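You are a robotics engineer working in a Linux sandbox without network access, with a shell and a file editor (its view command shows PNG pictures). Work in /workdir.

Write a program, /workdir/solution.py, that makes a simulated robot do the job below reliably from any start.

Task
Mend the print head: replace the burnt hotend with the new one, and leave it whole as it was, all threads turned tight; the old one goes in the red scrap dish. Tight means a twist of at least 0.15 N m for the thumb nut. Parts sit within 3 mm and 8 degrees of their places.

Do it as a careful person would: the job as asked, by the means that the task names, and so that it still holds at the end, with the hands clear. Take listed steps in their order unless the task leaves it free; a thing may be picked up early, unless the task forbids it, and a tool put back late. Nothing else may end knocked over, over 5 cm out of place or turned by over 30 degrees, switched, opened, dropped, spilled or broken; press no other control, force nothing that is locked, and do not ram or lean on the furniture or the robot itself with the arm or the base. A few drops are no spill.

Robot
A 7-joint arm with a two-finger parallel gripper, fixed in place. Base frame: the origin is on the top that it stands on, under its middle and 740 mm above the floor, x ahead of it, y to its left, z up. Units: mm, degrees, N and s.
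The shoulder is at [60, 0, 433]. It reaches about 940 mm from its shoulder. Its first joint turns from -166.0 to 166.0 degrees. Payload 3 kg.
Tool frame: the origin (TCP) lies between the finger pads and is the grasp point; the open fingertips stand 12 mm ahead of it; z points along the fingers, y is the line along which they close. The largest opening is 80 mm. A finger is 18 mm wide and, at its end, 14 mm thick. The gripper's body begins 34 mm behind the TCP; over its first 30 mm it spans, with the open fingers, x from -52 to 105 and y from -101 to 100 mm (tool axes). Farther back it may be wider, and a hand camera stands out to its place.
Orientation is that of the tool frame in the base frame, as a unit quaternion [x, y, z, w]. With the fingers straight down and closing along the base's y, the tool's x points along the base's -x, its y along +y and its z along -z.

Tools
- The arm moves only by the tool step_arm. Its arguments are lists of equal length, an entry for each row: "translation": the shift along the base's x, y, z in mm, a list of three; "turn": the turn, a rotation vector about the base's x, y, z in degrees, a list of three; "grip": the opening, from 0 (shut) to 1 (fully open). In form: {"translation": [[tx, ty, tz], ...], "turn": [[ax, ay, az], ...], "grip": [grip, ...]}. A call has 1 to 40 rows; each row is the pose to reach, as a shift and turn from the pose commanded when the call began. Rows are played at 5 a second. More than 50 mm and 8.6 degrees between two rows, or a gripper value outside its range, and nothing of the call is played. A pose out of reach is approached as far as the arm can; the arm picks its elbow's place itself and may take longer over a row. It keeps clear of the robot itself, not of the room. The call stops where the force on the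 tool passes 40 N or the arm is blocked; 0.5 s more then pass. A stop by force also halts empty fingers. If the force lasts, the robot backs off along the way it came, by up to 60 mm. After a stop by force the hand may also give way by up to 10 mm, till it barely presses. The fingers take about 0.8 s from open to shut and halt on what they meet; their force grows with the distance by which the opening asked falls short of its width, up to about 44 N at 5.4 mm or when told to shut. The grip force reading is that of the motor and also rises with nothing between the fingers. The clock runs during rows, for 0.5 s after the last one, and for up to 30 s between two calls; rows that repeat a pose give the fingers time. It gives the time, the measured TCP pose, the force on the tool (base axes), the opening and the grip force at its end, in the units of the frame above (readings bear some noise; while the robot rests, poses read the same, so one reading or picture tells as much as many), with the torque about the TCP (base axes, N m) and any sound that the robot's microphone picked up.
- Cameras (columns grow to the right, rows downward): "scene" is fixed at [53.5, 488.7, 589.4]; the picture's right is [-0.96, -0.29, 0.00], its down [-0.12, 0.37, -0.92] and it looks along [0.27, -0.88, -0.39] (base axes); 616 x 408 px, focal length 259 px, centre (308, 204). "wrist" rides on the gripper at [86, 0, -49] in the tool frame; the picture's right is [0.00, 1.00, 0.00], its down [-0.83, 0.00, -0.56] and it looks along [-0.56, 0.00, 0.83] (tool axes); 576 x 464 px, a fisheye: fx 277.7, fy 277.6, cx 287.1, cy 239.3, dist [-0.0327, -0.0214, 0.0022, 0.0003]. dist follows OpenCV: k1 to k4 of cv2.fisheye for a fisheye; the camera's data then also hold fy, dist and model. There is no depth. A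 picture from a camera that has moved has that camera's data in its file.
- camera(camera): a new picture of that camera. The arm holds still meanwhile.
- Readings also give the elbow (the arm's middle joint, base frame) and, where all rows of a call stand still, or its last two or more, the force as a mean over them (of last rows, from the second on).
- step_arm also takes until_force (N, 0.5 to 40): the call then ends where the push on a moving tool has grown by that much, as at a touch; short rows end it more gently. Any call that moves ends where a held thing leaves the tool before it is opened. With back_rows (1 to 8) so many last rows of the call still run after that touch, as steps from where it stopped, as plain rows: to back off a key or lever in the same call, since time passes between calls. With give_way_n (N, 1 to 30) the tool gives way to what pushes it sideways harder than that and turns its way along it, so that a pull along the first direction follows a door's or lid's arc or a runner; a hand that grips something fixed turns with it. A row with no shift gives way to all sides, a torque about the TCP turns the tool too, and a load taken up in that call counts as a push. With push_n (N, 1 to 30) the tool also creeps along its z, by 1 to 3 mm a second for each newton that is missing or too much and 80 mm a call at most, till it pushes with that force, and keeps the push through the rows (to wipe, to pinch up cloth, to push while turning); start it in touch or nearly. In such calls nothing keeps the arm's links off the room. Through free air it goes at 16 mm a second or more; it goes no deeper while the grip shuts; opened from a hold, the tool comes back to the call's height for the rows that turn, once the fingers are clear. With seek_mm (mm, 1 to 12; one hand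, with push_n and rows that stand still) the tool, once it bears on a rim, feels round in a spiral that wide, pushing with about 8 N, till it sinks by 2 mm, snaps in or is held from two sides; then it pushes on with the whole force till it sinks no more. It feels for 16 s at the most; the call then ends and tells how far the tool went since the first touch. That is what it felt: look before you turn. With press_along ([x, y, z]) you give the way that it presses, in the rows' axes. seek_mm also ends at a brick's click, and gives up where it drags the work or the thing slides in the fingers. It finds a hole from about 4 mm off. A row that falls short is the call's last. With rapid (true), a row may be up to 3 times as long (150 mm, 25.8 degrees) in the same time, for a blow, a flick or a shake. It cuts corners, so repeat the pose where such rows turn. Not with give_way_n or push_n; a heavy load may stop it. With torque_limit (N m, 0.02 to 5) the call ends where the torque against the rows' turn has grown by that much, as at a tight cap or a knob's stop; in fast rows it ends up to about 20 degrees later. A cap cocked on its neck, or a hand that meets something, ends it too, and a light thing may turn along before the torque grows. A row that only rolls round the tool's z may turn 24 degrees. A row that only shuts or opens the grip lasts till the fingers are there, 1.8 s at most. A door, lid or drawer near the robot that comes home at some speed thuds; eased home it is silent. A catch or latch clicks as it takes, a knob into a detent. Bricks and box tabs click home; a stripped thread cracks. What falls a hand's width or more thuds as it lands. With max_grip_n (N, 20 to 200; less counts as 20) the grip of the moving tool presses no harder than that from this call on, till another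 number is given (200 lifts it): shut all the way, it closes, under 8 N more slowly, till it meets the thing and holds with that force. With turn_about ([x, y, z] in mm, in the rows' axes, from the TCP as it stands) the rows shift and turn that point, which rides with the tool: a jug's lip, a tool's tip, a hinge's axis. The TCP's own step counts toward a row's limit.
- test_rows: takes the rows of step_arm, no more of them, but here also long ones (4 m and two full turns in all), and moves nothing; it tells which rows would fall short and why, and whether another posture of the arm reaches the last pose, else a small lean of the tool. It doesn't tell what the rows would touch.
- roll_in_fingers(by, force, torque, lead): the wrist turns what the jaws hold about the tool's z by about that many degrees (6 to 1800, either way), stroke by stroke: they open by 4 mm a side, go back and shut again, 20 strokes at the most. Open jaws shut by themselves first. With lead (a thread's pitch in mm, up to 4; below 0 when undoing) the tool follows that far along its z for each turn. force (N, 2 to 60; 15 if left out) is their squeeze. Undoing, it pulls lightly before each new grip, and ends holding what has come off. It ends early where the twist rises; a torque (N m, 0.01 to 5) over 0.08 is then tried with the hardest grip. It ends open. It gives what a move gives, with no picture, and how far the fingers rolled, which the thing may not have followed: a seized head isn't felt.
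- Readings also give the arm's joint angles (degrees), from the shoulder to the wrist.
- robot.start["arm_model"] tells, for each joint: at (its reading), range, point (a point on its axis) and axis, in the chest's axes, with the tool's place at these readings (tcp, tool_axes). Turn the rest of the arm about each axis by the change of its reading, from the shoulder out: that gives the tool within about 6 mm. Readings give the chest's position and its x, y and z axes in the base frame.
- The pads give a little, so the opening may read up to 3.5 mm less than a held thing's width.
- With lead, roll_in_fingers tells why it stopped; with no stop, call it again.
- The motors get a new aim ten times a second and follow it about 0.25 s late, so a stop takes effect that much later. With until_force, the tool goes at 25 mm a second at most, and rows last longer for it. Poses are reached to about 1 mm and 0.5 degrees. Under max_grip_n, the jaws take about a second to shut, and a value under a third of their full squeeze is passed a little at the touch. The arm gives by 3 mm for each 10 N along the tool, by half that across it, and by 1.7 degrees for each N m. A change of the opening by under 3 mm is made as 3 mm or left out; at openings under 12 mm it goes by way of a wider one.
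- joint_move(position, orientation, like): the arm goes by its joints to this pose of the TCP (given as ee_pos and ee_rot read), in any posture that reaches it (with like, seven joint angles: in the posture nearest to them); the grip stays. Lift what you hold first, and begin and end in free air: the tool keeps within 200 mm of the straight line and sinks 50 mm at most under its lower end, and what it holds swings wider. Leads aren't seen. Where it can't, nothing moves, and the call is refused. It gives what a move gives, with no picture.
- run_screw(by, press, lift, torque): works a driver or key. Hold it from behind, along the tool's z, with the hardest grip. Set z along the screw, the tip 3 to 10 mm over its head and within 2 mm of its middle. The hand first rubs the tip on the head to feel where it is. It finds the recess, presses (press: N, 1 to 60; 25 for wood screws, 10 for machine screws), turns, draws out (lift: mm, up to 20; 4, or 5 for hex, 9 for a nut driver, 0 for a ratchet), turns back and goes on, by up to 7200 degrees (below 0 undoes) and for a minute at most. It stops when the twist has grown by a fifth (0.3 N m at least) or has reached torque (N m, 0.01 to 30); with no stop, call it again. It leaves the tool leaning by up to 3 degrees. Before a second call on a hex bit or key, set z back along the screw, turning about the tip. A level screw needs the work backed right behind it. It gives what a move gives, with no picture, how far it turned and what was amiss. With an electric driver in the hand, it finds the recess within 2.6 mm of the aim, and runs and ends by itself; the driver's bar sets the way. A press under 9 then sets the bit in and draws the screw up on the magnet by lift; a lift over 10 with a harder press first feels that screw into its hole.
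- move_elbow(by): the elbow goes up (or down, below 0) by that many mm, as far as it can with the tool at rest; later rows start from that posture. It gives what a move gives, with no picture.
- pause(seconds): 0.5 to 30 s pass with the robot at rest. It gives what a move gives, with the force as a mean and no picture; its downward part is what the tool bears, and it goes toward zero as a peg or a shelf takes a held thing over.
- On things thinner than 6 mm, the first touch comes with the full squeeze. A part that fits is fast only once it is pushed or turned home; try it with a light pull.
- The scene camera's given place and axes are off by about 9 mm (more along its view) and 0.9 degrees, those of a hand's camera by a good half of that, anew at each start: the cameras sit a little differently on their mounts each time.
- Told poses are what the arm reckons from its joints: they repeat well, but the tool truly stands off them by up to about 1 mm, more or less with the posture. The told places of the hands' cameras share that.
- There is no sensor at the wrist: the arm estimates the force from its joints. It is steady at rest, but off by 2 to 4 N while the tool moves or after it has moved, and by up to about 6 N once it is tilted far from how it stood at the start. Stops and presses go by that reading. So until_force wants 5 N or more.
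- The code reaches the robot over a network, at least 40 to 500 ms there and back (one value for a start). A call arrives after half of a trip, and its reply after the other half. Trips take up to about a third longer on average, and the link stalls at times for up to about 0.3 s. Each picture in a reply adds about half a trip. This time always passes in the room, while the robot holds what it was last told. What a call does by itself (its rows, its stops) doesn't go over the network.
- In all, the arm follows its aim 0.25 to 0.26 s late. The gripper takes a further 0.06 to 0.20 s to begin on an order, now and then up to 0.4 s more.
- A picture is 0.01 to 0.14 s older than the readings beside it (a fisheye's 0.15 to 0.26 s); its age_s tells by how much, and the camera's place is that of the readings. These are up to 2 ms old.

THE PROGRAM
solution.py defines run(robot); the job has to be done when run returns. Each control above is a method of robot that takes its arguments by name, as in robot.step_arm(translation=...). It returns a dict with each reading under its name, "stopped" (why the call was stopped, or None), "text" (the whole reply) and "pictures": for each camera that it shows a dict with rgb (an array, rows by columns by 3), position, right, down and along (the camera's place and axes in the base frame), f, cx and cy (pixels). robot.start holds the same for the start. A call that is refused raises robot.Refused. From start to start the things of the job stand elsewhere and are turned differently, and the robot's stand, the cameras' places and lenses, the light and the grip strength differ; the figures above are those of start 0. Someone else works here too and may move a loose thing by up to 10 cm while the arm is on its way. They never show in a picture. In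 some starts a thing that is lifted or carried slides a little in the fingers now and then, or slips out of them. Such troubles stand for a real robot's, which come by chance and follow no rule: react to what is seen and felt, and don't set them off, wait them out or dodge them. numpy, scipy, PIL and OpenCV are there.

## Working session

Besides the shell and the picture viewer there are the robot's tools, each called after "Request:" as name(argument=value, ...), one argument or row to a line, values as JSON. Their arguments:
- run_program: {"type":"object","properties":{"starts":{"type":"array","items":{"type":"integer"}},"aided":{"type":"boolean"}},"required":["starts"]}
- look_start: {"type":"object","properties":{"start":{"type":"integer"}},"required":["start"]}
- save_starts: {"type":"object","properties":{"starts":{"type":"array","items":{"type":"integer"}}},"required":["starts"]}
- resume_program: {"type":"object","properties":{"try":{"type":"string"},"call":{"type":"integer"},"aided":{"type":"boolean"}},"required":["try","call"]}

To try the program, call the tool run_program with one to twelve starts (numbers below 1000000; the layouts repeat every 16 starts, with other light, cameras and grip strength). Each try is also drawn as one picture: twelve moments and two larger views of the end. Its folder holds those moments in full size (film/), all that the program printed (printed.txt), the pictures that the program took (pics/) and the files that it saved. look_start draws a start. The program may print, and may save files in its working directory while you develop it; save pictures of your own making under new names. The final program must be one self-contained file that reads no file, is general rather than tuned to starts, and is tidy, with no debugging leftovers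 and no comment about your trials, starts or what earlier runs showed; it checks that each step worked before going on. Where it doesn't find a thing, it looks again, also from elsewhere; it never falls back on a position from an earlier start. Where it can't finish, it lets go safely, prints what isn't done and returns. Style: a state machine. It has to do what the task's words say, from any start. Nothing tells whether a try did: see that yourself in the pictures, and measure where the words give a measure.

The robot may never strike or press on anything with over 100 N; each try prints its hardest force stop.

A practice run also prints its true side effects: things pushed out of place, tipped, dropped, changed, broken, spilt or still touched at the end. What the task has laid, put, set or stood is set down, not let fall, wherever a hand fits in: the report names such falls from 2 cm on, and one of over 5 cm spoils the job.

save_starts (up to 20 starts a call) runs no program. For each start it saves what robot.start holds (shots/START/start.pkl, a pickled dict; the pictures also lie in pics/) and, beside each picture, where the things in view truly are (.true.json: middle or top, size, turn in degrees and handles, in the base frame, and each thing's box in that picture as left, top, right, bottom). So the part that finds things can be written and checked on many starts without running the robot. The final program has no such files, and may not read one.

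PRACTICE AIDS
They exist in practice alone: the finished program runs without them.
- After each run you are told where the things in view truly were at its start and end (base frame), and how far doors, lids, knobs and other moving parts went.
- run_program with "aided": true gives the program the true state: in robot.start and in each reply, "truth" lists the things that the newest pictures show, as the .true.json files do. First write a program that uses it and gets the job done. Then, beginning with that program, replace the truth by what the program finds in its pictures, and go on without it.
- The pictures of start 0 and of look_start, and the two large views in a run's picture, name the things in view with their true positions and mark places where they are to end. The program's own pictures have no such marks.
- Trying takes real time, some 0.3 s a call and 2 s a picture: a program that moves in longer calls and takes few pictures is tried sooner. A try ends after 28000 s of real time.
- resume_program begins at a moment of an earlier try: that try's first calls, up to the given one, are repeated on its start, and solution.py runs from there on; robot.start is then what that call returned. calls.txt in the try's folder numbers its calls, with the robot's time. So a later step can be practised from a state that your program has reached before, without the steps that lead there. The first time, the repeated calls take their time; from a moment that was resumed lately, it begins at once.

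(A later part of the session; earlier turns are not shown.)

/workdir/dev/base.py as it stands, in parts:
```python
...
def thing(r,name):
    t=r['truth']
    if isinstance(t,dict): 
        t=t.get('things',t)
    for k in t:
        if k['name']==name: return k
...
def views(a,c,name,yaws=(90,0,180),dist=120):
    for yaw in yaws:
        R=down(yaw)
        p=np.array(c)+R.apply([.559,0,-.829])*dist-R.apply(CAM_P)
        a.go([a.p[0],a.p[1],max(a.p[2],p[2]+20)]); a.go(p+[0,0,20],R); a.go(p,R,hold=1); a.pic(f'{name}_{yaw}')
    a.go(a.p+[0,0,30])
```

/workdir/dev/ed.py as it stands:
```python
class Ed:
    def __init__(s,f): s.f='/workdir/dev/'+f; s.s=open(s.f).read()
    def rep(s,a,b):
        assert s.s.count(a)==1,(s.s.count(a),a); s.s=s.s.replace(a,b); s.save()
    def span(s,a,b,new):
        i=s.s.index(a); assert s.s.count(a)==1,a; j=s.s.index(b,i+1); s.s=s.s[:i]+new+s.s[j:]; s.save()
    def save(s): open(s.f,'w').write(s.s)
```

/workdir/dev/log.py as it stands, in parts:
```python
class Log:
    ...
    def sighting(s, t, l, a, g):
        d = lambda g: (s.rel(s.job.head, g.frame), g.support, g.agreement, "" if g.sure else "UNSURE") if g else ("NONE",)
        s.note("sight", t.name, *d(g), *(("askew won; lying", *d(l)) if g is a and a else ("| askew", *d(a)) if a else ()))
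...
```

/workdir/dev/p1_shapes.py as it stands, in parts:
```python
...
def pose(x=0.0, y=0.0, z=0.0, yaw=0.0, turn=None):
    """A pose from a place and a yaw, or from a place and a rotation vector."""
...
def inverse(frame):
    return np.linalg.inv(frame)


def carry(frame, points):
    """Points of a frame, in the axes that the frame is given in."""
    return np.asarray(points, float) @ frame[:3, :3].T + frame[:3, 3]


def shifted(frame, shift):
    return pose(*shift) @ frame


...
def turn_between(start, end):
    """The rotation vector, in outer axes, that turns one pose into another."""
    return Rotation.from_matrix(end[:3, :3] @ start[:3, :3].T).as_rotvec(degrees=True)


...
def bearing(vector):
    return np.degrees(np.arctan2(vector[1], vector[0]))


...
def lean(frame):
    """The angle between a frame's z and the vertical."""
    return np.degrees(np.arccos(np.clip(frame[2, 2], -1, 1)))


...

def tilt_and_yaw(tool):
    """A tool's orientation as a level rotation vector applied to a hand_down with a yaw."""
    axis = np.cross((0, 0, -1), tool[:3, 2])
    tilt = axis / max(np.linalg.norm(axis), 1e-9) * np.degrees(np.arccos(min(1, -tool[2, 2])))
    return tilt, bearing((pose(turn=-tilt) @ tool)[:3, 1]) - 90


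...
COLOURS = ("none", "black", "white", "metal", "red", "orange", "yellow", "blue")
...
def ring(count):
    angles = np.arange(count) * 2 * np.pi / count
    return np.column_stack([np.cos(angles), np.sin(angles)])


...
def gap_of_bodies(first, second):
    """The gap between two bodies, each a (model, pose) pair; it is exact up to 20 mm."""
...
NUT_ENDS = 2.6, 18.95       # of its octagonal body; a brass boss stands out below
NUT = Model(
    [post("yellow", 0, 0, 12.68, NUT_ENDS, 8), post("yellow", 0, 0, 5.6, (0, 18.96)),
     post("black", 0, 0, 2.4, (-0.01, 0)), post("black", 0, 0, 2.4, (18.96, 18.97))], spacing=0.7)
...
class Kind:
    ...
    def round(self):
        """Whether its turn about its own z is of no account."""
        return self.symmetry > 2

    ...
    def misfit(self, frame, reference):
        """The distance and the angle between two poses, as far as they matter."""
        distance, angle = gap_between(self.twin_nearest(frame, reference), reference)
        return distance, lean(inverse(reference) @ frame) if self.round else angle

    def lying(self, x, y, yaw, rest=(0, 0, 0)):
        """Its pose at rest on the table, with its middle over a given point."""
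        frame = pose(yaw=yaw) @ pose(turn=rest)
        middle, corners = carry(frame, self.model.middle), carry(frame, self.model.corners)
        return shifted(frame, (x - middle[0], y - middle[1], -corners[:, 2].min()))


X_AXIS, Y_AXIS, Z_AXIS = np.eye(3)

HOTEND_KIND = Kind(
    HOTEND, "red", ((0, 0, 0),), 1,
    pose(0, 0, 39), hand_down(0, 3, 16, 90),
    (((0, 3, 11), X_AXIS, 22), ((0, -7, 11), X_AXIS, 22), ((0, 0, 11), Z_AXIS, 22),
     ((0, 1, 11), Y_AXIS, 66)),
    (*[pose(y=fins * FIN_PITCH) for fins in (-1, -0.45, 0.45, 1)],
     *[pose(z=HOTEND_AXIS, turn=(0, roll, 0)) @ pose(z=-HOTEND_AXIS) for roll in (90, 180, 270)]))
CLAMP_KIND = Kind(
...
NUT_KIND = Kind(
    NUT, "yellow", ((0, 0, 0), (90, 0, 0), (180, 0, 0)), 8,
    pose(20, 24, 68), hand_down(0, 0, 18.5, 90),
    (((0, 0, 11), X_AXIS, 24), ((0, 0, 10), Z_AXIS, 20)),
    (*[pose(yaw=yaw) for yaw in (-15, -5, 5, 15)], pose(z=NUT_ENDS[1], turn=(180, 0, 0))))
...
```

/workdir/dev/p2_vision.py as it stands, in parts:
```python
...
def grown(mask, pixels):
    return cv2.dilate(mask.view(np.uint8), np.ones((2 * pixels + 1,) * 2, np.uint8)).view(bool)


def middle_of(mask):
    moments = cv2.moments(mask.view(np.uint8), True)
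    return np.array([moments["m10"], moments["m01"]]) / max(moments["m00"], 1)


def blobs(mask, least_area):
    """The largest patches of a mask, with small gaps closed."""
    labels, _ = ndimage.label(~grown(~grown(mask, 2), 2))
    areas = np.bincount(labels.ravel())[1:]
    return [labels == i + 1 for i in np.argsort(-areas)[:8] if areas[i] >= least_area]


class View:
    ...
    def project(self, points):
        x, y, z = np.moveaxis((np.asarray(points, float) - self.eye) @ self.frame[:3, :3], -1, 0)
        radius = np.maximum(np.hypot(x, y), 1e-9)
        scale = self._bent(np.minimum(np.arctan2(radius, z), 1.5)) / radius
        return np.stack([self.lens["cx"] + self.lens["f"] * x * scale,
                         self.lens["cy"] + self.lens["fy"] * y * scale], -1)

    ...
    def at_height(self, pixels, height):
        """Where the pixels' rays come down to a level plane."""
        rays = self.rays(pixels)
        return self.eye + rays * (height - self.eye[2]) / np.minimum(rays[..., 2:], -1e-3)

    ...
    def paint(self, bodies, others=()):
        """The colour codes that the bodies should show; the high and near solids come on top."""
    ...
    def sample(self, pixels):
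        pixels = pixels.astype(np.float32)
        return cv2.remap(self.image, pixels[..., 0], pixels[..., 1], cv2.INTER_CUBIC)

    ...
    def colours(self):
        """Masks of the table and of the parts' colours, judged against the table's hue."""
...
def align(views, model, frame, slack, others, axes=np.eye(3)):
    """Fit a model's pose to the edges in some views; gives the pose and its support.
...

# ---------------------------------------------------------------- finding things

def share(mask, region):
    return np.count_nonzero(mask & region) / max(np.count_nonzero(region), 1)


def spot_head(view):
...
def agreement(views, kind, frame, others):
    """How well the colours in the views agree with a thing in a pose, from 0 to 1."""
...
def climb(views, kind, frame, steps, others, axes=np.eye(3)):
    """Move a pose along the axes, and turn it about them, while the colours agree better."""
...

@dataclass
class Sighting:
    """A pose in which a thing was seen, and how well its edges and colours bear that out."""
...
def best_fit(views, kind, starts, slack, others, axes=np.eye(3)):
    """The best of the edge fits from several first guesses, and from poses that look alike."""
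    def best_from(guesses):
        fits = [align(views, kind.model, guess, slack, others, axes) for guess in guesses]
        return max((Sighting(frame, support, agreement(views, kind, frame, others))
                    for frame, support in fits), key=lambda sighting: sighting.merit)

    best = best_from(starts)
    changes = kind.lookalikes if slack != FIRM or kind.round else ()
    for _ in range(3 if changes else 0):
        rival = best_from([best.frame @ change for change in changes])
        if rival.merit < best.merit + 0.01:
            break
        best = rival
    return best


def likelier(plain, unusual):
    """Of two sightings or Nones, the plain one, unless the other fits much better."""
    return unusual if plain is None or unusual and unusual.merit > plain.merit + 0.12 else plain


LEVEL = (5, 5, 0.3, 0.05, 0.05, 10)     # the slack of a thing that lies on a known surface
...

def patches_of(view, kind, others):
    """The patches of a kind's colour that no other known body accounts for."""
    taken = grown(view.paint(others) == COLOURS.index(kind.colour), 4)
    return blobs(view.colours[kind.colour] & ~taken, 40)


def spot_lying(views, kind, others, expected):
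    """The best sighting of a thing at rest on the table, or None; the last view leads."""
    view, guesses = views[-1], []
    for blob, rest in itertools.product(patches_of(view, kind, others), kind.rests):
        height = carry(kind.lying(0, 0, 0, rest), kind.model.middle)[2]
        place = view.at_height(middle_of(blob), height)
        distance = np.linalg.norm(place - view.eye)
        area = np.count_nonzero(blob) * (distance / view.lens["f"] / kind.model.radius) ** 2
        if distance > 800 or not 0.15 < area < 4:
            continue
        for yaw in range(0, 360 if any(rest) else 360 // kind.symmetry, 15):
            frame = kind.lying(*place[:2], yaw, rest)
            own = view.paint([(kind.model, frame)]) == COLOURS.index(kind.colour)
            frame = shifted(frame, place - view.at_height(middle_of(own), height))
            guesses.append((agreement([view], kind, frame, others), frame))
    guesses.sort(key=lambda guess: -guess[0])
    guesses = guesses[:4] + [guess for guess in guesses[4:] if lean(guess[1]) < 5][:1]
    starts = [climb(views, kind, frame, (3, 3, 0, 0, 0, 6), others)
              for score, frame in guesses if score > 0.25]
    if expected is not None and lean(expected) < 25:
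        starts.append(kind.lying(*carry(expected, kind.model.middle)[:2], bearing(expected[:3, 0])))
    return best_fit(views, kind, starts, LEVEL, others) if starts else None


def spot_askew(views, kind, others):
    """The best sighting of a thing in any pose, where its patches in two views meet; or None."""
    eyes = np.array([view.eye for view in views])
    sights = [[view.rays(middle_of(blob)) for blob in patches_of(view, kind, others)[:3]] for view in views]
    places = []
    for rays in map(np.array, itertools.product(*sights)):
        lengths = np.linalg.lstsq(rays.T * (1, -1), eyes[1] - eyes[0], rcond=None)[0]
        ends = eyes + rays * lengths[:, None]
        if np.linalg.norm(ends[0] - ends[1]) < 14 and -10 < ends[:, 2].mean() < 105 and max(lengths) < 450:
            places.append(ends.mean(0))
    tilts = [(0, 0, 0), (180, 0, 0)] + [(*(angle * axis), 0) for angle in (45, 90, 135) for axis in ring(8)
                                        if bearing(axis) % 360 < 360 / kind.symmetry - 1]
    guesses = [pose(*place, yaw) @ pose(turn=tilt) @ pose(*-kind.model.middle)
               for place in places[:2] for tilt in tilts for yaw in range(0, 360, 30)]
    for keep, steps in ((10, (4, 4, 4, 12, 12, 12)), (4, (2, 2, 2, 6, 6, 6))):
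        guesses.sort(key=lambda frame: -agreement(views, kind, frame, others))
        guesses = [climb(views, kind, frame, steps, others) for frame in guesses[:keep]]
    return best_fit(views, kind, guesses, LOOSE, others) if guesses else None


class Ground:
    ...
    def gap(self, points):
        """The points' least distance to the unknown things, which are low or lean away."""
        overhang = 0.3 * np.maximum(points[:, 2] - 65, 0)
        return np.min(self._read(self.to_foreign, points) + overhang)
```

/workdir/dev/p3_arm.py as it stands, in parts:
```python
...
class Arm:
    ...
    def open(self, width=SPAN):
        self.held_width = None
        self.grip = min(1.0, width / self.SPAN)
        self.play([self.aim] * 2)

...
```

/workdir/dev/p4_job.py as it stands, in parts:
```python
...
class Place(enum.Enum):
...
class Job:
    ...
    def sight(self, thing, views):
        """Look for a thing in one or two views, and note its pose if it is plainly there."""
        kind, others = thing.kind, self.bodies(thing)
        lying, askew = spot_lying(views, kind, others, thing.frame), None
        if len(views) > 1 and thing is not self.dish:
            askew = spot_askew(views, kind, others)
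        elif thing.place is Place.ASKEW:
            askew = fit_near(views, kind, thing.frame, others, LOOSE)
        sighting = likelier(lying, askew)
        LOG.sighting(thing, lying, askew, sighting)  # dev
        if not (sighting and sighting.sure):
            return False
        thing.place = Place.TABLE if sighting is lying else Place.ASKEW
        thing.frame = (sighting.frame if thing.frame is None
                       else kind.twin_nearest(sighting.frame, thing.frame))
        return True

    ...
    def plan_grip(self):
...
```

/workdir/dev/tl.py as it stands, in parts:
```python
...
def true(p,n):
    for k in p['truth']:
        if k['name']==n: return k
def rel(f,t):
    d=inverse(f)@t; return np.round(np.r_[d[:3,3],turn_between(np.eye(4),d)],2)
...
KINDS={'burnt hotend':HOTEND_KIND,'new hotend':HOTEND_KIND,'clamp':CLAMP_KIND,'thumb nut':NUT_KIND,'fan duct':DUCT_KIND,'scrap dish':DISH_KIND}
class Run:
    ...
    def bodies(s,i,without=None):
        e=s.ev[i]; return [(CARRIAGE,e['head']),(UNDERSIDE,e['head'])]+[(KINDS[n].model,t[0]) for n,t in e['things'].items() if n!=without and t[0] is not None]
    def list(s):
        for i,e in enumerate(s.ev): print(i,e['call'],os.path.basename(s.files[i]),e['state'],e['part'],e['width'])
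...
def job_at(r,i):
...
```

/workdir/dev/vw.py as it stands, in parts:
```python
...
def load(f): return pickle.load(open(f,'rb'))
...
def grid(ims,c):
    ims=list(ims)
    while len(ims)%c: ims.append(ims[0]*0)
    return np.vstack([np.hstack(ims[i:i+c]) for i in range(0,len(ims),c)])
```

View /workdir/view/a.png

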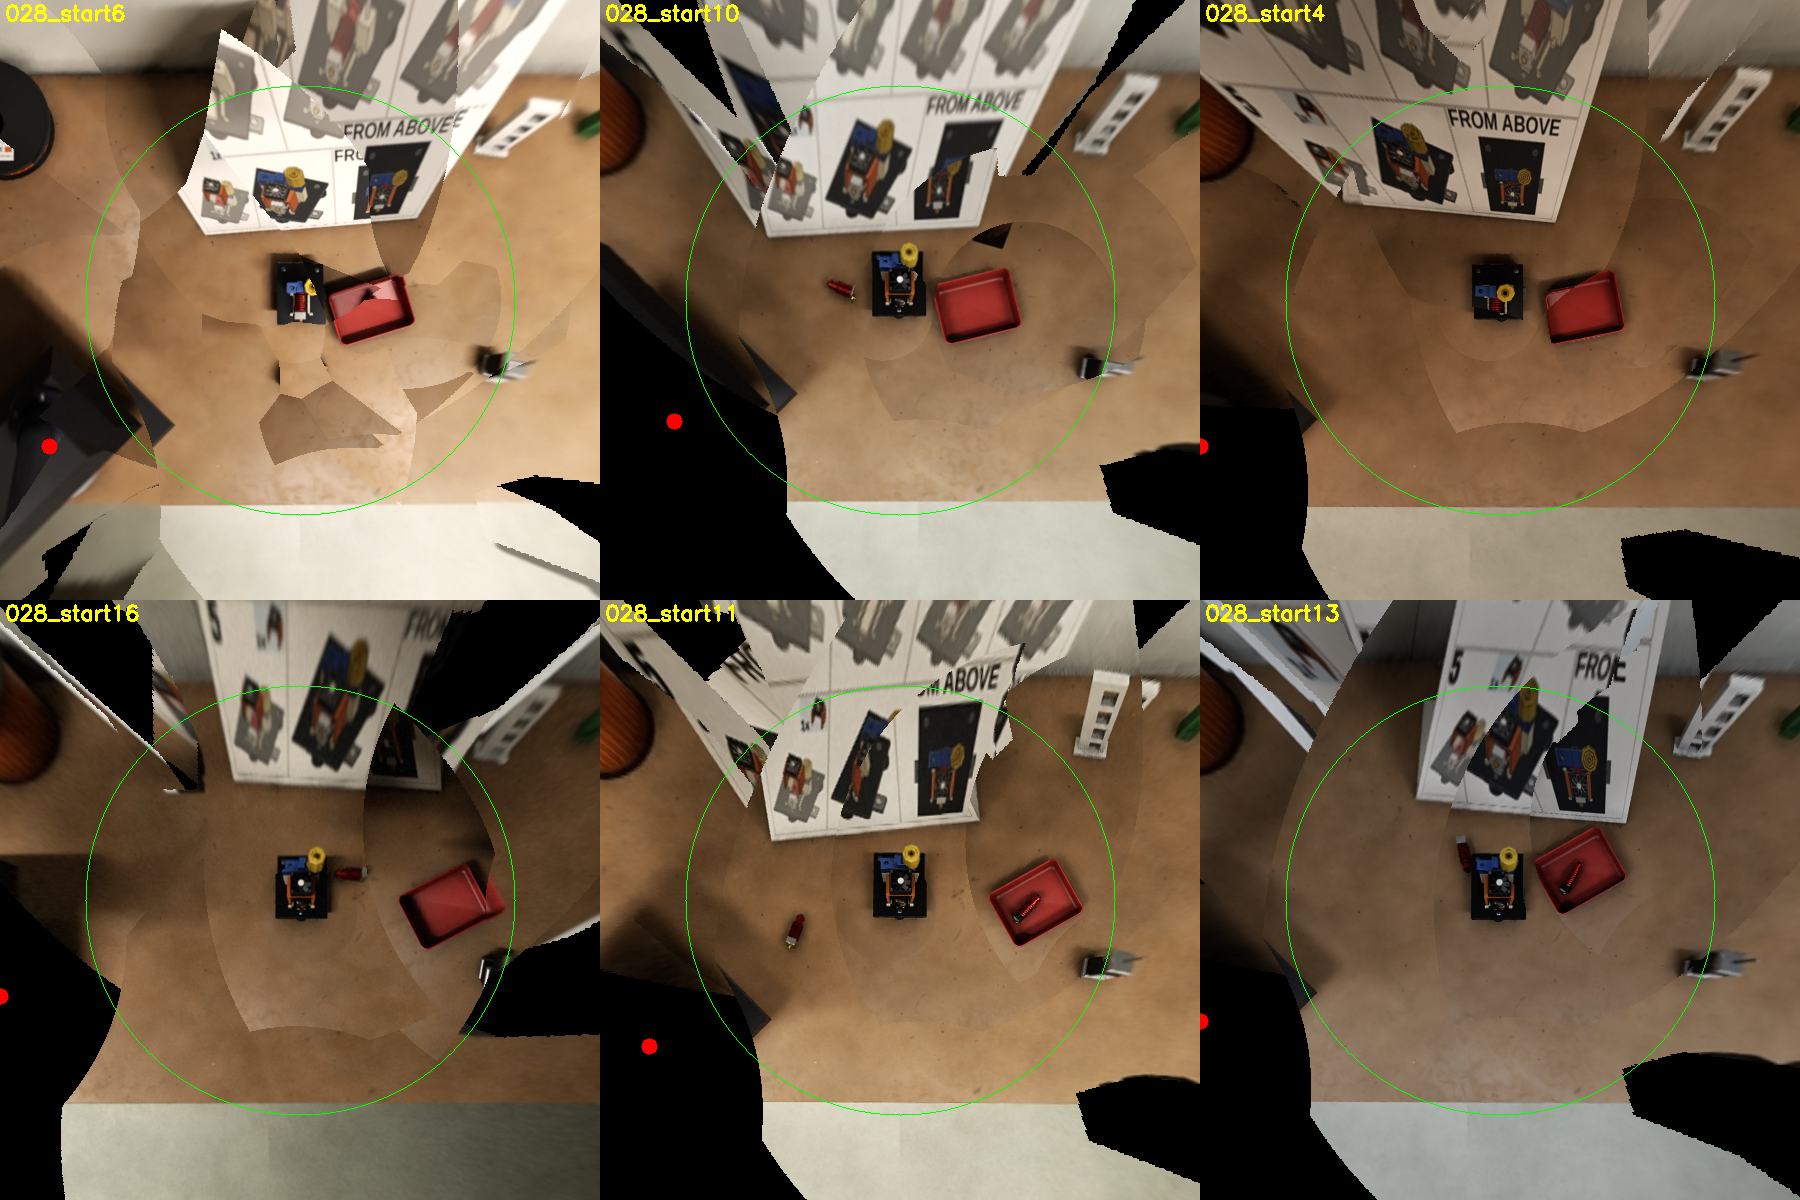

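```bash
cd /workdir/dev; python - <<'E'
from ed import Ed
e=Ed('p2_vision.py')
e.rep('''@dataclass
class Sighting:''','''def wrong_end_shows(view, nut):
    """Whether a view tells that the nut lies the other way round.

    Only its top has a hollow, and the far wall of that shows as a dark arc.
    """
    eye = carry(inverse(nut), view.eye)
    top_shows = bool(eye[2] > NUT.middle[2])
    end = np.array([0, 0, NUT_ENDS[top_shows]])
    if abs(eye[2] - end[2]) < 0.62 * np.linalg.norm(eye - end) or np.linalg.norm(eye) > 260:
        return False
    spokes = end + np.pad(ring(24), ((0, 0), (0, 1)))[:, None] * np.arange(6, 11.1, 0.25)[:, None]
    light = view.sample(view.project(carry(nut, spokes)))[..., :2].sum(2) + 10
    banks = np.minimum(np.maximum.accumulate(light, 1), np.maximum.accumulate(light[:, ::-1], 1)[:, ::-1])
    return (np.percentile((1 - light / banks).max(1), 80) > 0.055) != top_shows


@dataclass
class Sighting:''')
e.span('    def best_from(guesses):','    best = best_from(starts)','''    def fit(guess):
        frame, support = align(views, kind.model, guess, slack, others, axes)
        doubt = kind is NUT_KIND and any(wrong_end_shows(view, frame) for view in views)
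        return Sighting(frame, support, agreement(views, kind, frame, others) - 0.3 * doubt)

    def best_from(guesses):
        return max(map(fit, guesses), key=lambda sighting: sighting.merit)

''')
e.span('def patches_of(','def spot_askew(','''def patches_of(view, kind, others):
    """The patches of a kind's colour near the head (the first of the other bodies).

    Left out are those that a known body accounts for, and drawings, with no table round them.
    """
    painted, head = view.paint(others), others[0][1]
    taken = grown(painted == COLOURS.index(kind.colour), 4)
    setting = view.colours["table"] | (painted > 0)
    return [blob for blob in blobs(view.colours[kind.colour] & ~taken, 40)
            if np.linalg.norm(view.at_height(middle_of(blob), 20) - head[:3, 3]) < WORK_RADIUS
            and share(setting, grown(blob, 12) & ~grown(blob, 4) & view.valid) > 0.3]


def spot_lying(views, kind, others, expected):
    """The best sighting of a thing at rest on the table, or None; the last view leads."""
    view, guesses = views[-1], collections.defaultdict(list)
    for blob, rest in itertools.product(patches_of(view, kind, others), kind.rests):
        height = carry(kind.lying(0, 0, 0, rest), kind.model.middle)[2]
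        place = view.at_height(middle_of(blob), height)
        scale = view.lens["f"] * kind.model.radius / np.linalg.norm(place - view.eye)
        if not 0.15 < np.count_nonzero(blob) / scale ** 2 < 4:
            continue
        for yaw in range(0, 360 if rest[0] % 180 or rest[1] else 360 // kind.symmetry, 15):
            frame = kind.lying(*place[:2], yaw, rest)
            own = view.paint([(kind.model, frame)], others) == COLOURS.index(kind.colour)
            if (own & view.valid).any():
                frame = shifted(frame, place - view.at_height(middle_of(own & view.valid), height))
            guesses[rest].append((agreement([view], kind, frame, others), frame))
    leaders = [guess for group in guesses.values() for guess in sorted(group, key=lambda guess: -guess[0])[:3]]
    least = max([0.25] + [0.7 * score for score, _ in leaders])
    starts = [climb(views, kind, frame, (3, 3, 0, 0, 0, 6), others) for score, frame in leaders if score > least]
    if expected is not None and lean(expected) < 25:
        starts.append(kind.lying(*carry(expected, kind.model.middle)[:2], bearing(expected[:3, 0])))
    return best_fit(views, kind, starts, LEVEL, others) if starts else None


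''')
e.rep('''# ---------------------------------------------------------------- finding things

''','''# ---------------------------------------------------------------- finding things

WORK_RADIUS = 420.0         # things are looked for this far round the head


''')
E
cat > t4.py <<'E'
from tl import *
for name,part,idx in (('028_start6','fan duct',list(range(35,37))+list(range(38,49))+list(range(50,68))),('028_start4','thumb nut',[9,10,29,30,33,34,35,36,38,39,40,41]),('028_start10','thumb nut',[9,10,26,27,28]),('028_start16','thumb nut',[10,11,37,38])):
    r=Run(name)
    for i in idx:
        v=r.view(i); t=time.time(); s=spot_lying([v],KINDS[part],r.bodies(i,part),None)
        print(name,i,*((rel(r.ev[i]['head'],s.frame).round(),round(lean(s.frame)),round(s.support,2),round(s.agreement,2),'' if s.sure else 'UNSURE') if s else ['none']),round(time.time()-t,1))
E
python t4.py
```

```text
028_start6 35 [ -52. -288.   15.   76.   58.   58.] 90 0.54 0.74  0.9
028_start6 36 [ -51. -288.   15.   76.   58.   58.] 90 0.6 0.77  0.8
028_start6 38 [  -6. -145.   15.   15.  119.  119.] 90 0.55 0.81  0.9
028_start6 39 [  -7. -146.   15.   16.  119.  119.] 90 0.53 0.85  0.6
028_start6 40 [  -7. -146.   15.   16.  119.  119.] 90 0.51 0.82  0.5
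028_start6 41 [  41. -118.   15.   86.  -30.  -30.] 90 0.66 0.63  0.9
028_start6 42 [  37. -116.   15.   87.  -29.  -29.] 90 0.34 0.63  1.4
028_start6 43 [  41. -118.   15.   87.  -29.  -29.] 90 0.47 0.77  1.2
028_start6 44 [  41. -118.   15.   86.  -29.  -29.] 90 0.51 0.73  1.4
028_start6 45 [  41. -119.   15.   86.  -30.  -30.] 90 0.51 0.65  1.5
028_start6 46 [  41. -118.   15.   87.  -29.  -29.] 90 0.52 0.79  1.2
028_start6 47 [  40. -117.   15.   87.  -29.  -29.] 90 0.45 0.6  1.0
028_start6 48 [  40. -118.   15.   87.  -29.  -29.] 90 0.55 0.7  1.2
028_start6 50 [  -5. -144.   15.   87.  -25.  -25.] 90 0.47 0.76  0.8
028_start6 51 [  -4. -143.   15.   87.  -25.  -25.] 90 0.52 0.62  1.0
028_start6 52 [  -5. -144.   15.   87.  -25.  -25.] 90 0.56 0.85  1.1
028_start6 53 none 0.3
028_start6 54 [  -5. -144.   15.   87.  -26.  -26.] 90 0.61 0.64  0.9
028_start6 55 [ -34. -146.   20.   24.   88.  -24.] 90 0.47 0.62  2.2
028_start6 56 [  -5. -143.   15.   87.  -25.  -25.] 90 0.6 0.83  1.3
028_start6 57 none 0.1
028_start6 58 [  -5. -144.   15.   87.  -25.  -25.] 90 0.61 0.65  1.0
028_start6 59 [ -34. -146.   20.   25.   88.  -25.] 90 0.47 0.61  1.4
028_start6 60 [  -6. -144.   15.   87.  -25.  -25.] 90 0.56 0.83  1.2
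028_start6 61 none 0.3
028_start6 62 [  -5. -144.   15.   87.  -25.  -25.] 90 0.64 0.65  1.2
028_start6 63 [ -34. -146.   20.   25.   88.  -25.] 90 0.46 0.61  1.5
028_start6 64 [  -5. -144.   15.   87.  -26.  -26.] 90 0.49 0.68  1.8
028_start6 65 [  -5. -144.   15.   87.  -26.  -26.] 90 0.53 0.72  1.1
028_start6 66 [  -5. -143.   15.   87.  -25.  -25.] 90 0.51 0.72  1.7
028_start6 67 [ -14. -155.   42. -171.   57.   -0.] 180 0.32 0.57  1.7
028_start4 9 [ -41. -125.   19. -176.   37.    0.] 180 0.78 0.87  1.1
028_start4 10 [ -40. -126.   19. -175.   40.    0.] 180 0.69 0.84  1.1
028_start4 29 [ -40. -126.   19. -177.   34.   -0.] 180 0.73 0.87  1.1
028_start4 30 [ -40. -126.   19. -176.   36.   -0.] 180 0.72 0.84  1.1
028_start4 33 [ -79. -120.   19. -178.   23.    0.] 180 0.8 0.91  1.1
028_start4 34 [ -79. -120.   19. -179.   22.   -0.] 180 0.66 0.95  1.1
028_start4 35 [ -79. -120.   19. -179.   21.   -0.] 180 0.64 0.96  1.2
028_start4 36 [ -79. -120.   19. -179.   21.   -0.] 180 0.71 0.96  1.2
028_start4 38 none 0.2
028_start4 39 none 0.2
028_start4 40 none 0.1
028_start4 41 none 0.1
028_start10 9 [-65.  63.   0.   0.   0. -15.] 0 0.55 0.9  1.1
028_start10 10 [ -65.   65.   19. -159.   84.    0.] 180 0.6 0.9  1.2
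028_start10 26 [ -64.   65.   19. -177.   31.   -0.] 180 0.7 0.88  0.9
028_start10 27 [ -64.   65.   19. -152.   97.    0.] 180 0.66 0.87  1.0
028_start10 28 [ -64.   65.   19. -177.   31.   -0.] 180 0.69 0.88  1.3
028_start16 10 [  82. -119.   -0.    0.   -0.    0.] 0 0.79 0.88  1.1
028_start16 11 [  82. -119.   -0.    0.   -0.    1.] 0 0.76 0.88  1.0
028_start16 37 [  82. -120.   -0.    0.   -0.   46.] 0 0.75 0.86  1.2
028_start16 38 [  82. -120.   -0.    0.   -0.   46.] 0 0.7 0.91  1.1
```

```bash
cd /workdir/dev; python - <<'E'
from ed import Ed
e=Ed('p2_vision.py')
e.rep('def spot_lying(views, kind, others, expected):','def spot_lying(views, kind, others):')
e.rep('''    if expected is not None and lean(expected) < 25:
        starts.append(kind.lying(*carry(expected, kind.model.middle)[:2], bearing(expected[:3, 0])))
''','')
e=Ed('p1_shapes.py')
e.span('    def lying(self','X_AXIS, Y_AXIS','''    def lying(self, x, y, yaw, rest=(0, 0, 0)):
        """Its pose at rest on the table, with its middle over a given point."""
        frame = pose(yaw=yaw) @ pose(turn=rest)
        middle, corners = carry(frame, self.model.middle), carry(frame, self.model.corners)
        return shifted(frame, (x - middle[0], y - middle[1], -corners[:, 2].min()))

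    def settled(self, frame):
        """The nearest pose at rest on the table."""
        ups = [(frame @ pose(yaw=360 * i / self.symmetry))[:3, :3] @ pose(turn=rest)[2, :3]
               for i in range(self.symmetry) for rest in self.rests]
        tilt = tilt_onto(max(ups, key=lambda up: up[2]), (0, 0, 1))
        rest = turn_between(np.eye(4), pose(turn=tilt) @ frame)
        return self.lying(*carry(frame, self.model.middle)[:2], 0, rest)


''')
e.span('def tilt_and_yaw(','# ------------------------------------------------','''def tilt_onto(start, end):
    """The shortest rotation vector that turns one direction into another."""
    axis = np.cross(start, end)
    size = np.linalg.norm(axis)
    return axis / max(size, 1e-9) * np.degrees(np.arctan2(size, np.dot(start, end)))


def tilt_and_yaw(tool):
    """A tool's orientation as a level rotation vector applied to a hand_down with a yaw."""
    tilt = tilt_onto((0, 0, -1), tool[:3, 2])
    return tilt, bearing((pose(turn=-tilt) @ tool)[:3, 1]) - 90


''')
e.rep('''HOTEND, "red", ((0, 0, 0),), 1,''','''HOTEND, "red", ((0, 0, 0), (0, 90, 0), (0, 180, 0), (0, -90, 0)), 1,''')
e=Ed('p4_job.py')
e.span('        lying, askew = spot_lying(','        if len(views) > 1 and thing is not self.dish:','''        lying, askew = spot_lying(views, kind, others), None
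        if thing.place is Place.TABLE and thing.frame is not None:
            stayed = best_fit(views, kind, [kind.settled(thing.frame)], LEVEL, others)
            near = lying and max(kind.misfit(lying.frame, stayed.frame)) < 8
            lying = likelier(stayed, lying, 0 if near else 0.12)
''')
e=Ed('p2_vision.py')
e.span('def likelier(','LEVEL =','''def likelier(plain, unusual, margin=0.12):
    """Of two sightings or Nones, the plain one, unless the other fits better by a margin."""
    return unusual if plain is None or unusual and unusual.merit > plain.merit + margin else plain


''')
E
cat > t5.py <<'E'
from tl import *
name=sys.argv[1]; r=Run(name); i=[k for k,e in enumerate(r.ev) if e['state']=='pick_up' and e['part']=='thumb nut'][0]
j=job_at(r,i); h=j.head; j.hold=None
part={'nut':j.nut,'duct':j.duct,'clamp':j.clamp,'new':j.new}[sys.argv[2]]; j.part=part; k=part.kind
for t in j.stack[j.stack.index(part):]: t.place=Place.UNKNOWN
for t in j.stack[:j.stack.index(part)]: t.place=Place.SEAT; t.frame=h@t.kind.seat
rng=np.random.default_rng(0); t0=time.time(); n=0
for y in range(150,-71,-20):
    row=''
    for x in range(-130,131,20):
        P=carry(h,(x,y,0)); f=k.lying(*P[:2],rng.uniform(0,360),k.rests[rng.integers(len(k.rests))]); part.frame=f
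        B=j.bodies(part)
        if min(gap_of_bodies((k.model,f),b) for b in B)<0 or j.ground.gap(carry(f,k.model.corners))<0: row+='  #'; continue
        n+=1
        try: g=j.plan_grip(); row+=f'{180-lean(g.tool):3.0f}'
        except Trouble: row+='  X'
    print(f'{y:4}',row,flush=True)
print((time.time()-t0)/n)
E
(timeout 550 python t5.py 028_start10 nut > /tmp/o1.txt &  timeout 550 python t5.py 028_start10 duct > /tmp/o2.txt; wait); cat /tmp/o1.txt /tmp/o2.txt
```

```text
 150   #  #  #  #  #  #  #  #  #  #  #  #  #  #
 130   #  #  #  #  #  #  #  #  #  #  #  #  #  #
 110   X  X  X  X  X  X  X  X  X  X  X  X  X  X
  90   X  X  X  X  X  X  X  X  X  X  X  X  X  X
  70  14  X  X  X  #  #  #  #  #  #  X  X  X  X
  50  21  0  0  X  #  #  #  #  #  #  X  X  X  7
  30   0  0  X  X  #  #  #  #  #  #  X  #  #  #
  10   0  0  0 21  #  #  #  #  #  #  #  #  #  #
 -10   0  7  0 14  #  #  #  #  #  #  #  #  #  #
 -30   0  0  0  0  #  #  #  #  #  #  #  #  #  #
 -50   0 21  0  0  #  #  #  #  #  #  X  #  #  #
 -70   0 35  0  0  0  X 14  X  0  0 14  #  #  #
1.5201216270397235
 150   #  #  #  #  #  #  #  #  #  #  #  #  #  #
 130   #  #  #  #  #  #  #  #  #  #  #  #  #  #
 110   #  #  #  X  #  #  #  X  X  X  X  X  X  X
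  90   X  X  X  X  X  #  #  #  #  X  X  X  X  X
  70   X  X  7  X  #  #  #  #  #  #  X  X 14  7
  50   X  X  X  X  #  #  #  #  #  #  X  X  X  #
  30   7  X  X  #  #  #  #  #  #  #  #  #  #  #
  10  28  0  7  #  #  #  #  #  #  #  #  #  #  #
 -10   0  X  X  #  #  #  #  #  #  #  #  #  #  #
 -30  42  0  0  0  #  #  #  #  #  #  #  #  #  #
 -50  21 21  X  0  #  #  #  #  #  #  #  #  #  #
 -70  42 14  0  7  7  # 21  X  X  0  X  #  #  #
0.651680839061737
```

```bash
cd /workdir; ls shots | head -40 | tr '\n' ' '; python - <<'E'
import json,glob
f=sorted(glob.glob('/workdir/shots/10/pics/*.true.json'))
for g in f:
    d=json.load(open(g))
    for k in (d if isinstance(d,list) else d.get('things',d)): print(str(k)[:260])
    break
E
cd dev; cat > /tmp/a.py <<'E'
exec(open('/workdir/dev/tl.py').read())
r=Run('028_start10')
ims=[(255*(r.view(i).lens['rgb']/255.)**.7).astype(np.uint8) for i in (0,1,3,5,26,27)]
save('a',grid(ims,3))
E
python /tmp/a.py
```

```text
0 1 10 11 12 13 14 15 16 17 18 19 2 20 21 22 23 24 25 26 27 28 29 3 30 31 39 4 5 6 7 8 9 {'name': 'new hotend', 'centre': [59.0, 417.0, 11.0], 'size': [22.0, 68.0, 22.0], 'yaw': 114.0, 'tilt': 0, 'foot_top_z': [0.0, 22.0], 'box': [213, 251, 225, 272]}
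{'name': 'hotend clamp', 'centre': [128.0, 508.0, 67.0], 'size': [56.0, 16.0, 17.0], 'yaw': 45.0, 'tilt': 0, 'foot_top_z': [58.0, 75.0], 'box': [235, 263, 255, 282]}
{'name': 'thumb nut', 'centre': [143.0, 522.0, 78.0], 'size': [24.0, 24.0, 20.0], 'yaw': 45.0, 'tilt': 0, 'foot_top_z': [68.0, 88.0], 'box': [243, 268, 255, 281]}
{'name': 'fan duct', 'centre': [149.0, 487.0, 55.0], 'size': [41.0, 30.0, 42.0], 'yaw': 45.0, 'tilt': 0, 'foot_top_z': [34.0, 76.0], 'box': [225, 271, 248, 296]}
{'name': 'burnt hotend', 'centre': [145.0, 491.0, 50.0], 'size': [22.0, 68.0, 22.0], 'yaw': 45.0, 'tilt': 0, 'foot_top_z': [39.0, 61.0], 'box': [226, 275, 246, 295]}
{'name': 'red scrap dish inside', 'top': [267.0, 583.0, 4.0], 'size': [126.0, 96.0], 'yaw': 59.0}
{'name': 'leaflet', 'centre': [-54.0, 608.0, 133.0], 'size': [420.0, 193.0, 265.0], 'yaw': 48.0, 'tilt': 0, 'foot_top_z': [0.0, 265.0], 'box': [220, 124, 366, 285]}
```

View /workdir/view/a.png

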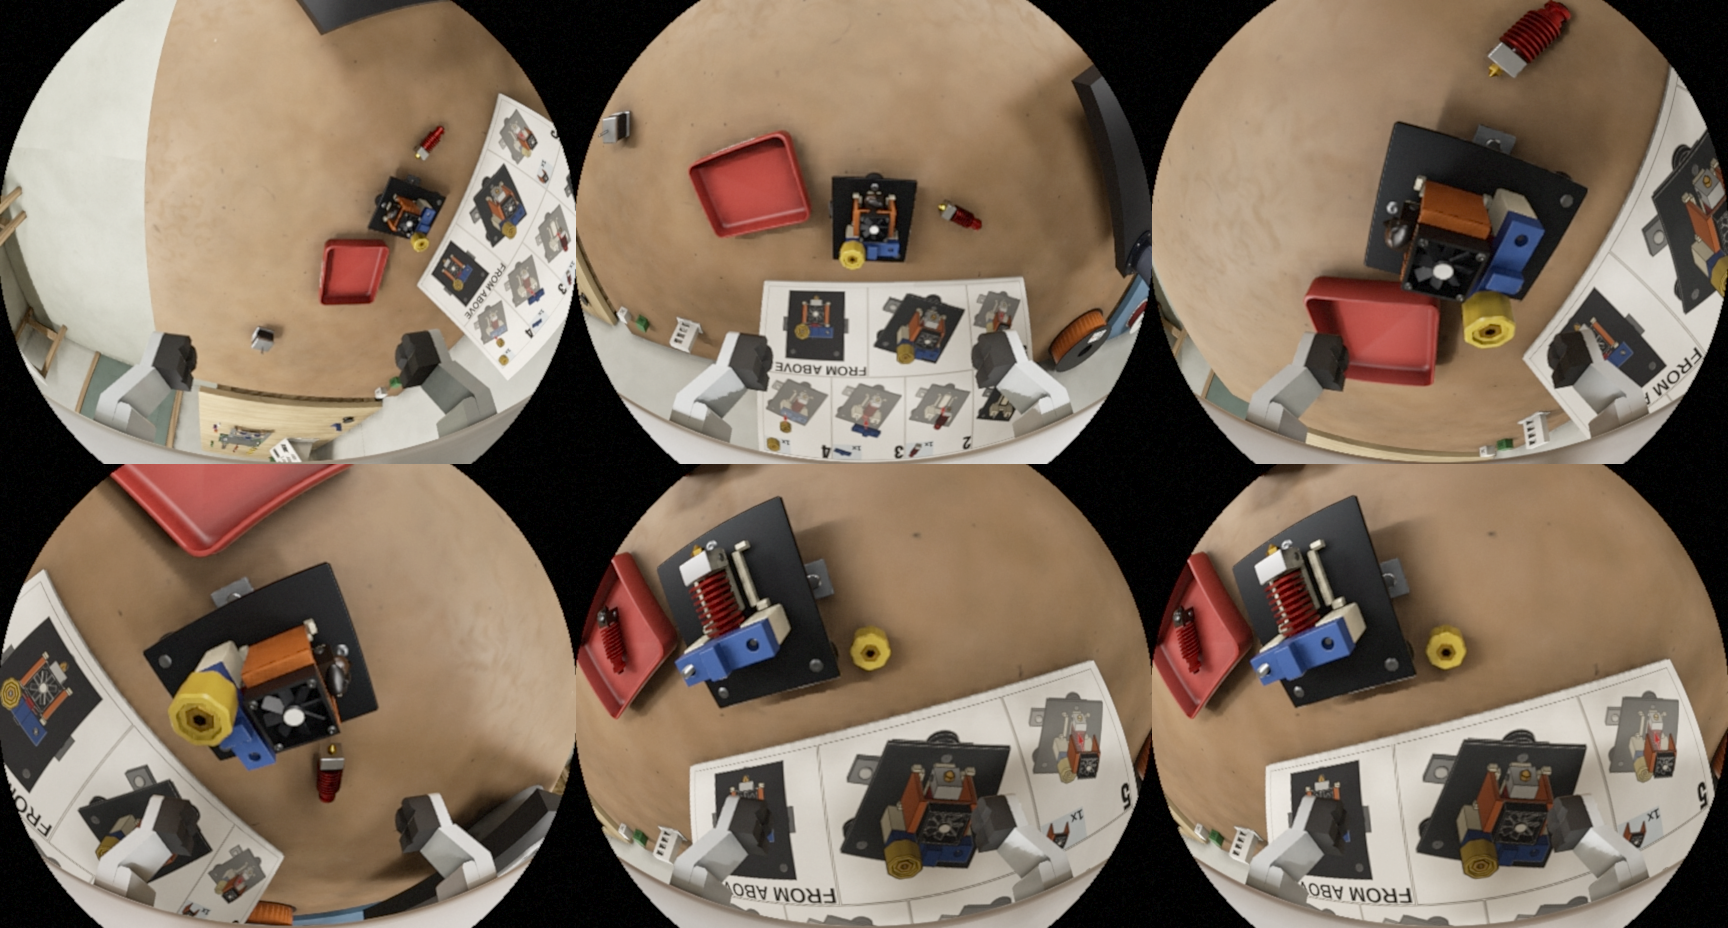

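```bash
cd /workdir/dev; cat > /tmp/a.py <<'E'
exec(open('/workdir/dev/tl.py').read())
r=Run('028_start10'); L=pose(-54,608,0,48); ims=[]
for i in (0,1,5,26):
    v=r.view(i); v.frame=v.told@r.ev[-1]['mount']; im=(255*(v.lens['rgb']/255.)**.7).astype(np.uint8).copy()
    for top,c in ((0,(255,0,0)),(96,(0,255,0))):
        for x in(-210,210):
            for t in np.linspace(0,1,30):
                p=v.project(carry(L,(x,-96+t*(96+top),265*t))); cv2.circle(im,tuple(int(round(q)) for q in p),1,c,-1)
    ims.append(cv2.resize(im,None,fx=1.4,fy=1.4))
save('a',grid(ims,2))
j=job_at(r,26); h=j.head
print(rel(h,L)); 
for x in (-150,-60,0,60,140): print(x,[round(float(j.ground.gap(carry(h,[(x,y,0)])))) for y in (80,100,120,140,160)], 'true',round(-96.5-carry(inverse(L)@h,(x,100,0))[1]))
E
python /tmp/a.py
```

```text
[-58.42 224.31   0.02   0.     0.     3.01]
-150 [47, 27, 7, -13, -33] true 23
-60 [50, 31, 11, -9, -29] true 28
0 [54, 34, 14, -6, -26] true 31
60 [58, 38, 18, -2, -22] true 34
140 [65, 41, 21, 1, -16] true 38
```

View /workdir/view/a.png

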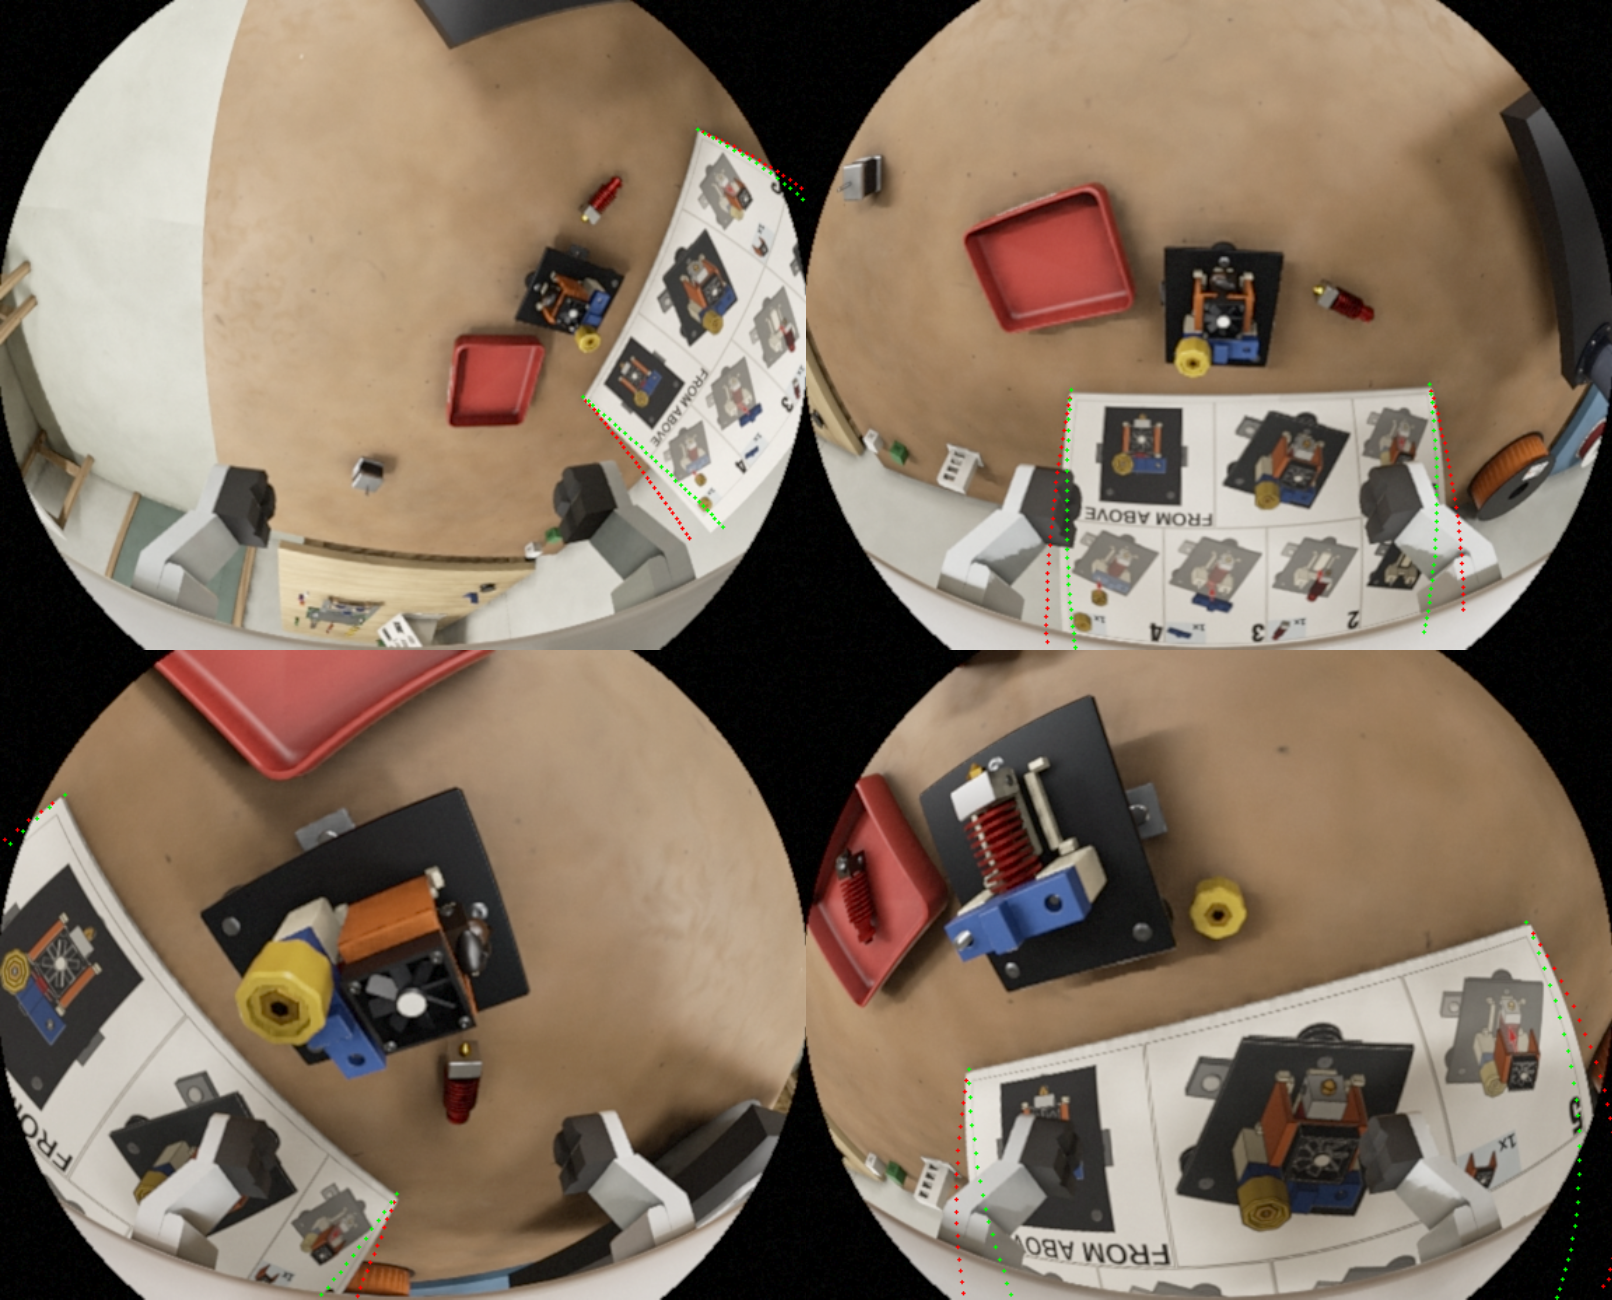

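```bash
cd /workdir/dev; python - <<'E'
from ed import Ed
e=Ed('p2_vision.py')
e.rep('overhang = 0.3 * np.maximum(points[:, 2] - 65, 0)','overhang = 0.52 * np.maximum(points[:, 2] - 5, 0)')
e=Ed('p1_shapes.py')
e.rep('''(((0, 0, 11), X_AXIS, 24), ((0, 0, 10), Z_AXIS, 20)),''','''(*[((0, 0, 11), (x, y, 0), 24) for x, y in ring(24)[:3]], ((0, 0, 10), Z_AXIS, 20)),''')
e.rep('''NUT, "yellow", ((0, 0, 0), (90, 0, 0), (180, 0, 0)), 8,''','''NUT, "yellow", ((0, 0, 0), (88.8, -17.7, 17.7), (180, 0, 0)), 8,''')
E
python - <<'E'
from scipy.spatial.transform import Rotation as R
print((R.from_euler('x',90,degrees=True)*R.from_euler('z',22.5,degrees=True)).as_rotvec(degrees=True))
E
(timeout 550 python t5.py 028_start10 nut > /tmp/o1.txt &  (timeout 250 python t5.py 028_start10 duct;timeout 250 python t5.py 028_start10 clamp) > /tmp/o2.txt; wait); cat /tmp/o1.txt /tmp/o2.txt
```

```text
[ 88.73707363 -17.65090139  17.65090139]
 150   #  #  #  #  #  #  #  #  #  #  #  #  #  #
 130   #  #  #  #  #  #  #  #  #  #  #  #  #  #
 110   X 21 21  X  X  X  X  X  X  X  X  X  X  7
  90   X  7  X  0  7  X  X  X  X  X  0  X  X  7
  70   0  0  0  X  #  #  #  #  #  #  X  X  0  0
  50  14  0  0  X  #  #  #  #  #  #  X  X  X  7
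  30   0  0  0  X  #  #  #  #  #  #  X  #  #  #
  10   0  7  0 28  #  #  #  #  #  #  #  #  #  #
 -10   0  7  0 14  #  #  #  #  #  #  #  #  #  #
 -30   0  0  0  0  #  #  #  #  #  #  #  #  #  #
 -50   0  0  0  0  #  #  #  #  #  #  X  #  #  #
 -70   0  0  0  0  0  X 14  X  0  0 14  #  #  #
2.9975438427615475
 150   #  #  #  #  #  #  #  #  #  #  #  #  #  #
 130   #  #  #  #  #  #  #  #  #  #  #  #  #  #
 110   #  #  # 14  #  X  X  X  X  X  X  X  X  7
  90  21  7  X  7  X  #  #  #  #  X  X  X  X  7
  70   X  X  0  X  #  #  #  #  #  #  X  X  0  7
  50  14 28  X  X  #  #  #  #  #  #  X  X  X  #
  30   0  0 21  #  #  #  #  #  #  #  #  #  #  #
  10  42 42  7  #  #  #  #  #  #  #  #  #  #  #
 -10   0  X 42  #  #  #  #  #  #  #  #  #  #  #
 -30  42  0  0  0  #  #  #  #  #  #  #  #  #  #
 -50  21 21  X  0  #  #  #  #  #  #  #  #  #  #
 -70  42 14  0  7  7  # 21  X  X  0  X  #  #  #
0.4863692291321293
 150   #  #  #  #  #  #  #  #  #  #  #  #  #  #
 130   #  #  #  #  #  #  #  #  #  #  #  X  #  #
 110   X  #  #  X  X  X  X  X  X  #  X  X  7  X
  90   7  X  0  0  X  #  #  X  7  X  X  X  X  X
  70   0  X  0  X  #  #  #  #  #  #  X  X  0  0
  50   7  0  0  #  #  #  #  #  #  #  X  X  X  X
  30   X  0  7  #  #  #  #  #  #  #  #  X  #  #
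  10  21  0  0  #  #  #  #  #  #  #  #  #  #  #
 -10   X  X  X  #  #  #  #  #  #  #  #  #  #  #
 -30   0  0  0  X  #  #  #  #  #  #  X  #  #  #
 -50   0  0  0  X  #  #  #  #  #  # 14  #  #  #
 -70   0  0  0  0 28  X  X 28  0  0  #  #  #  #
0.5145840437515922
```

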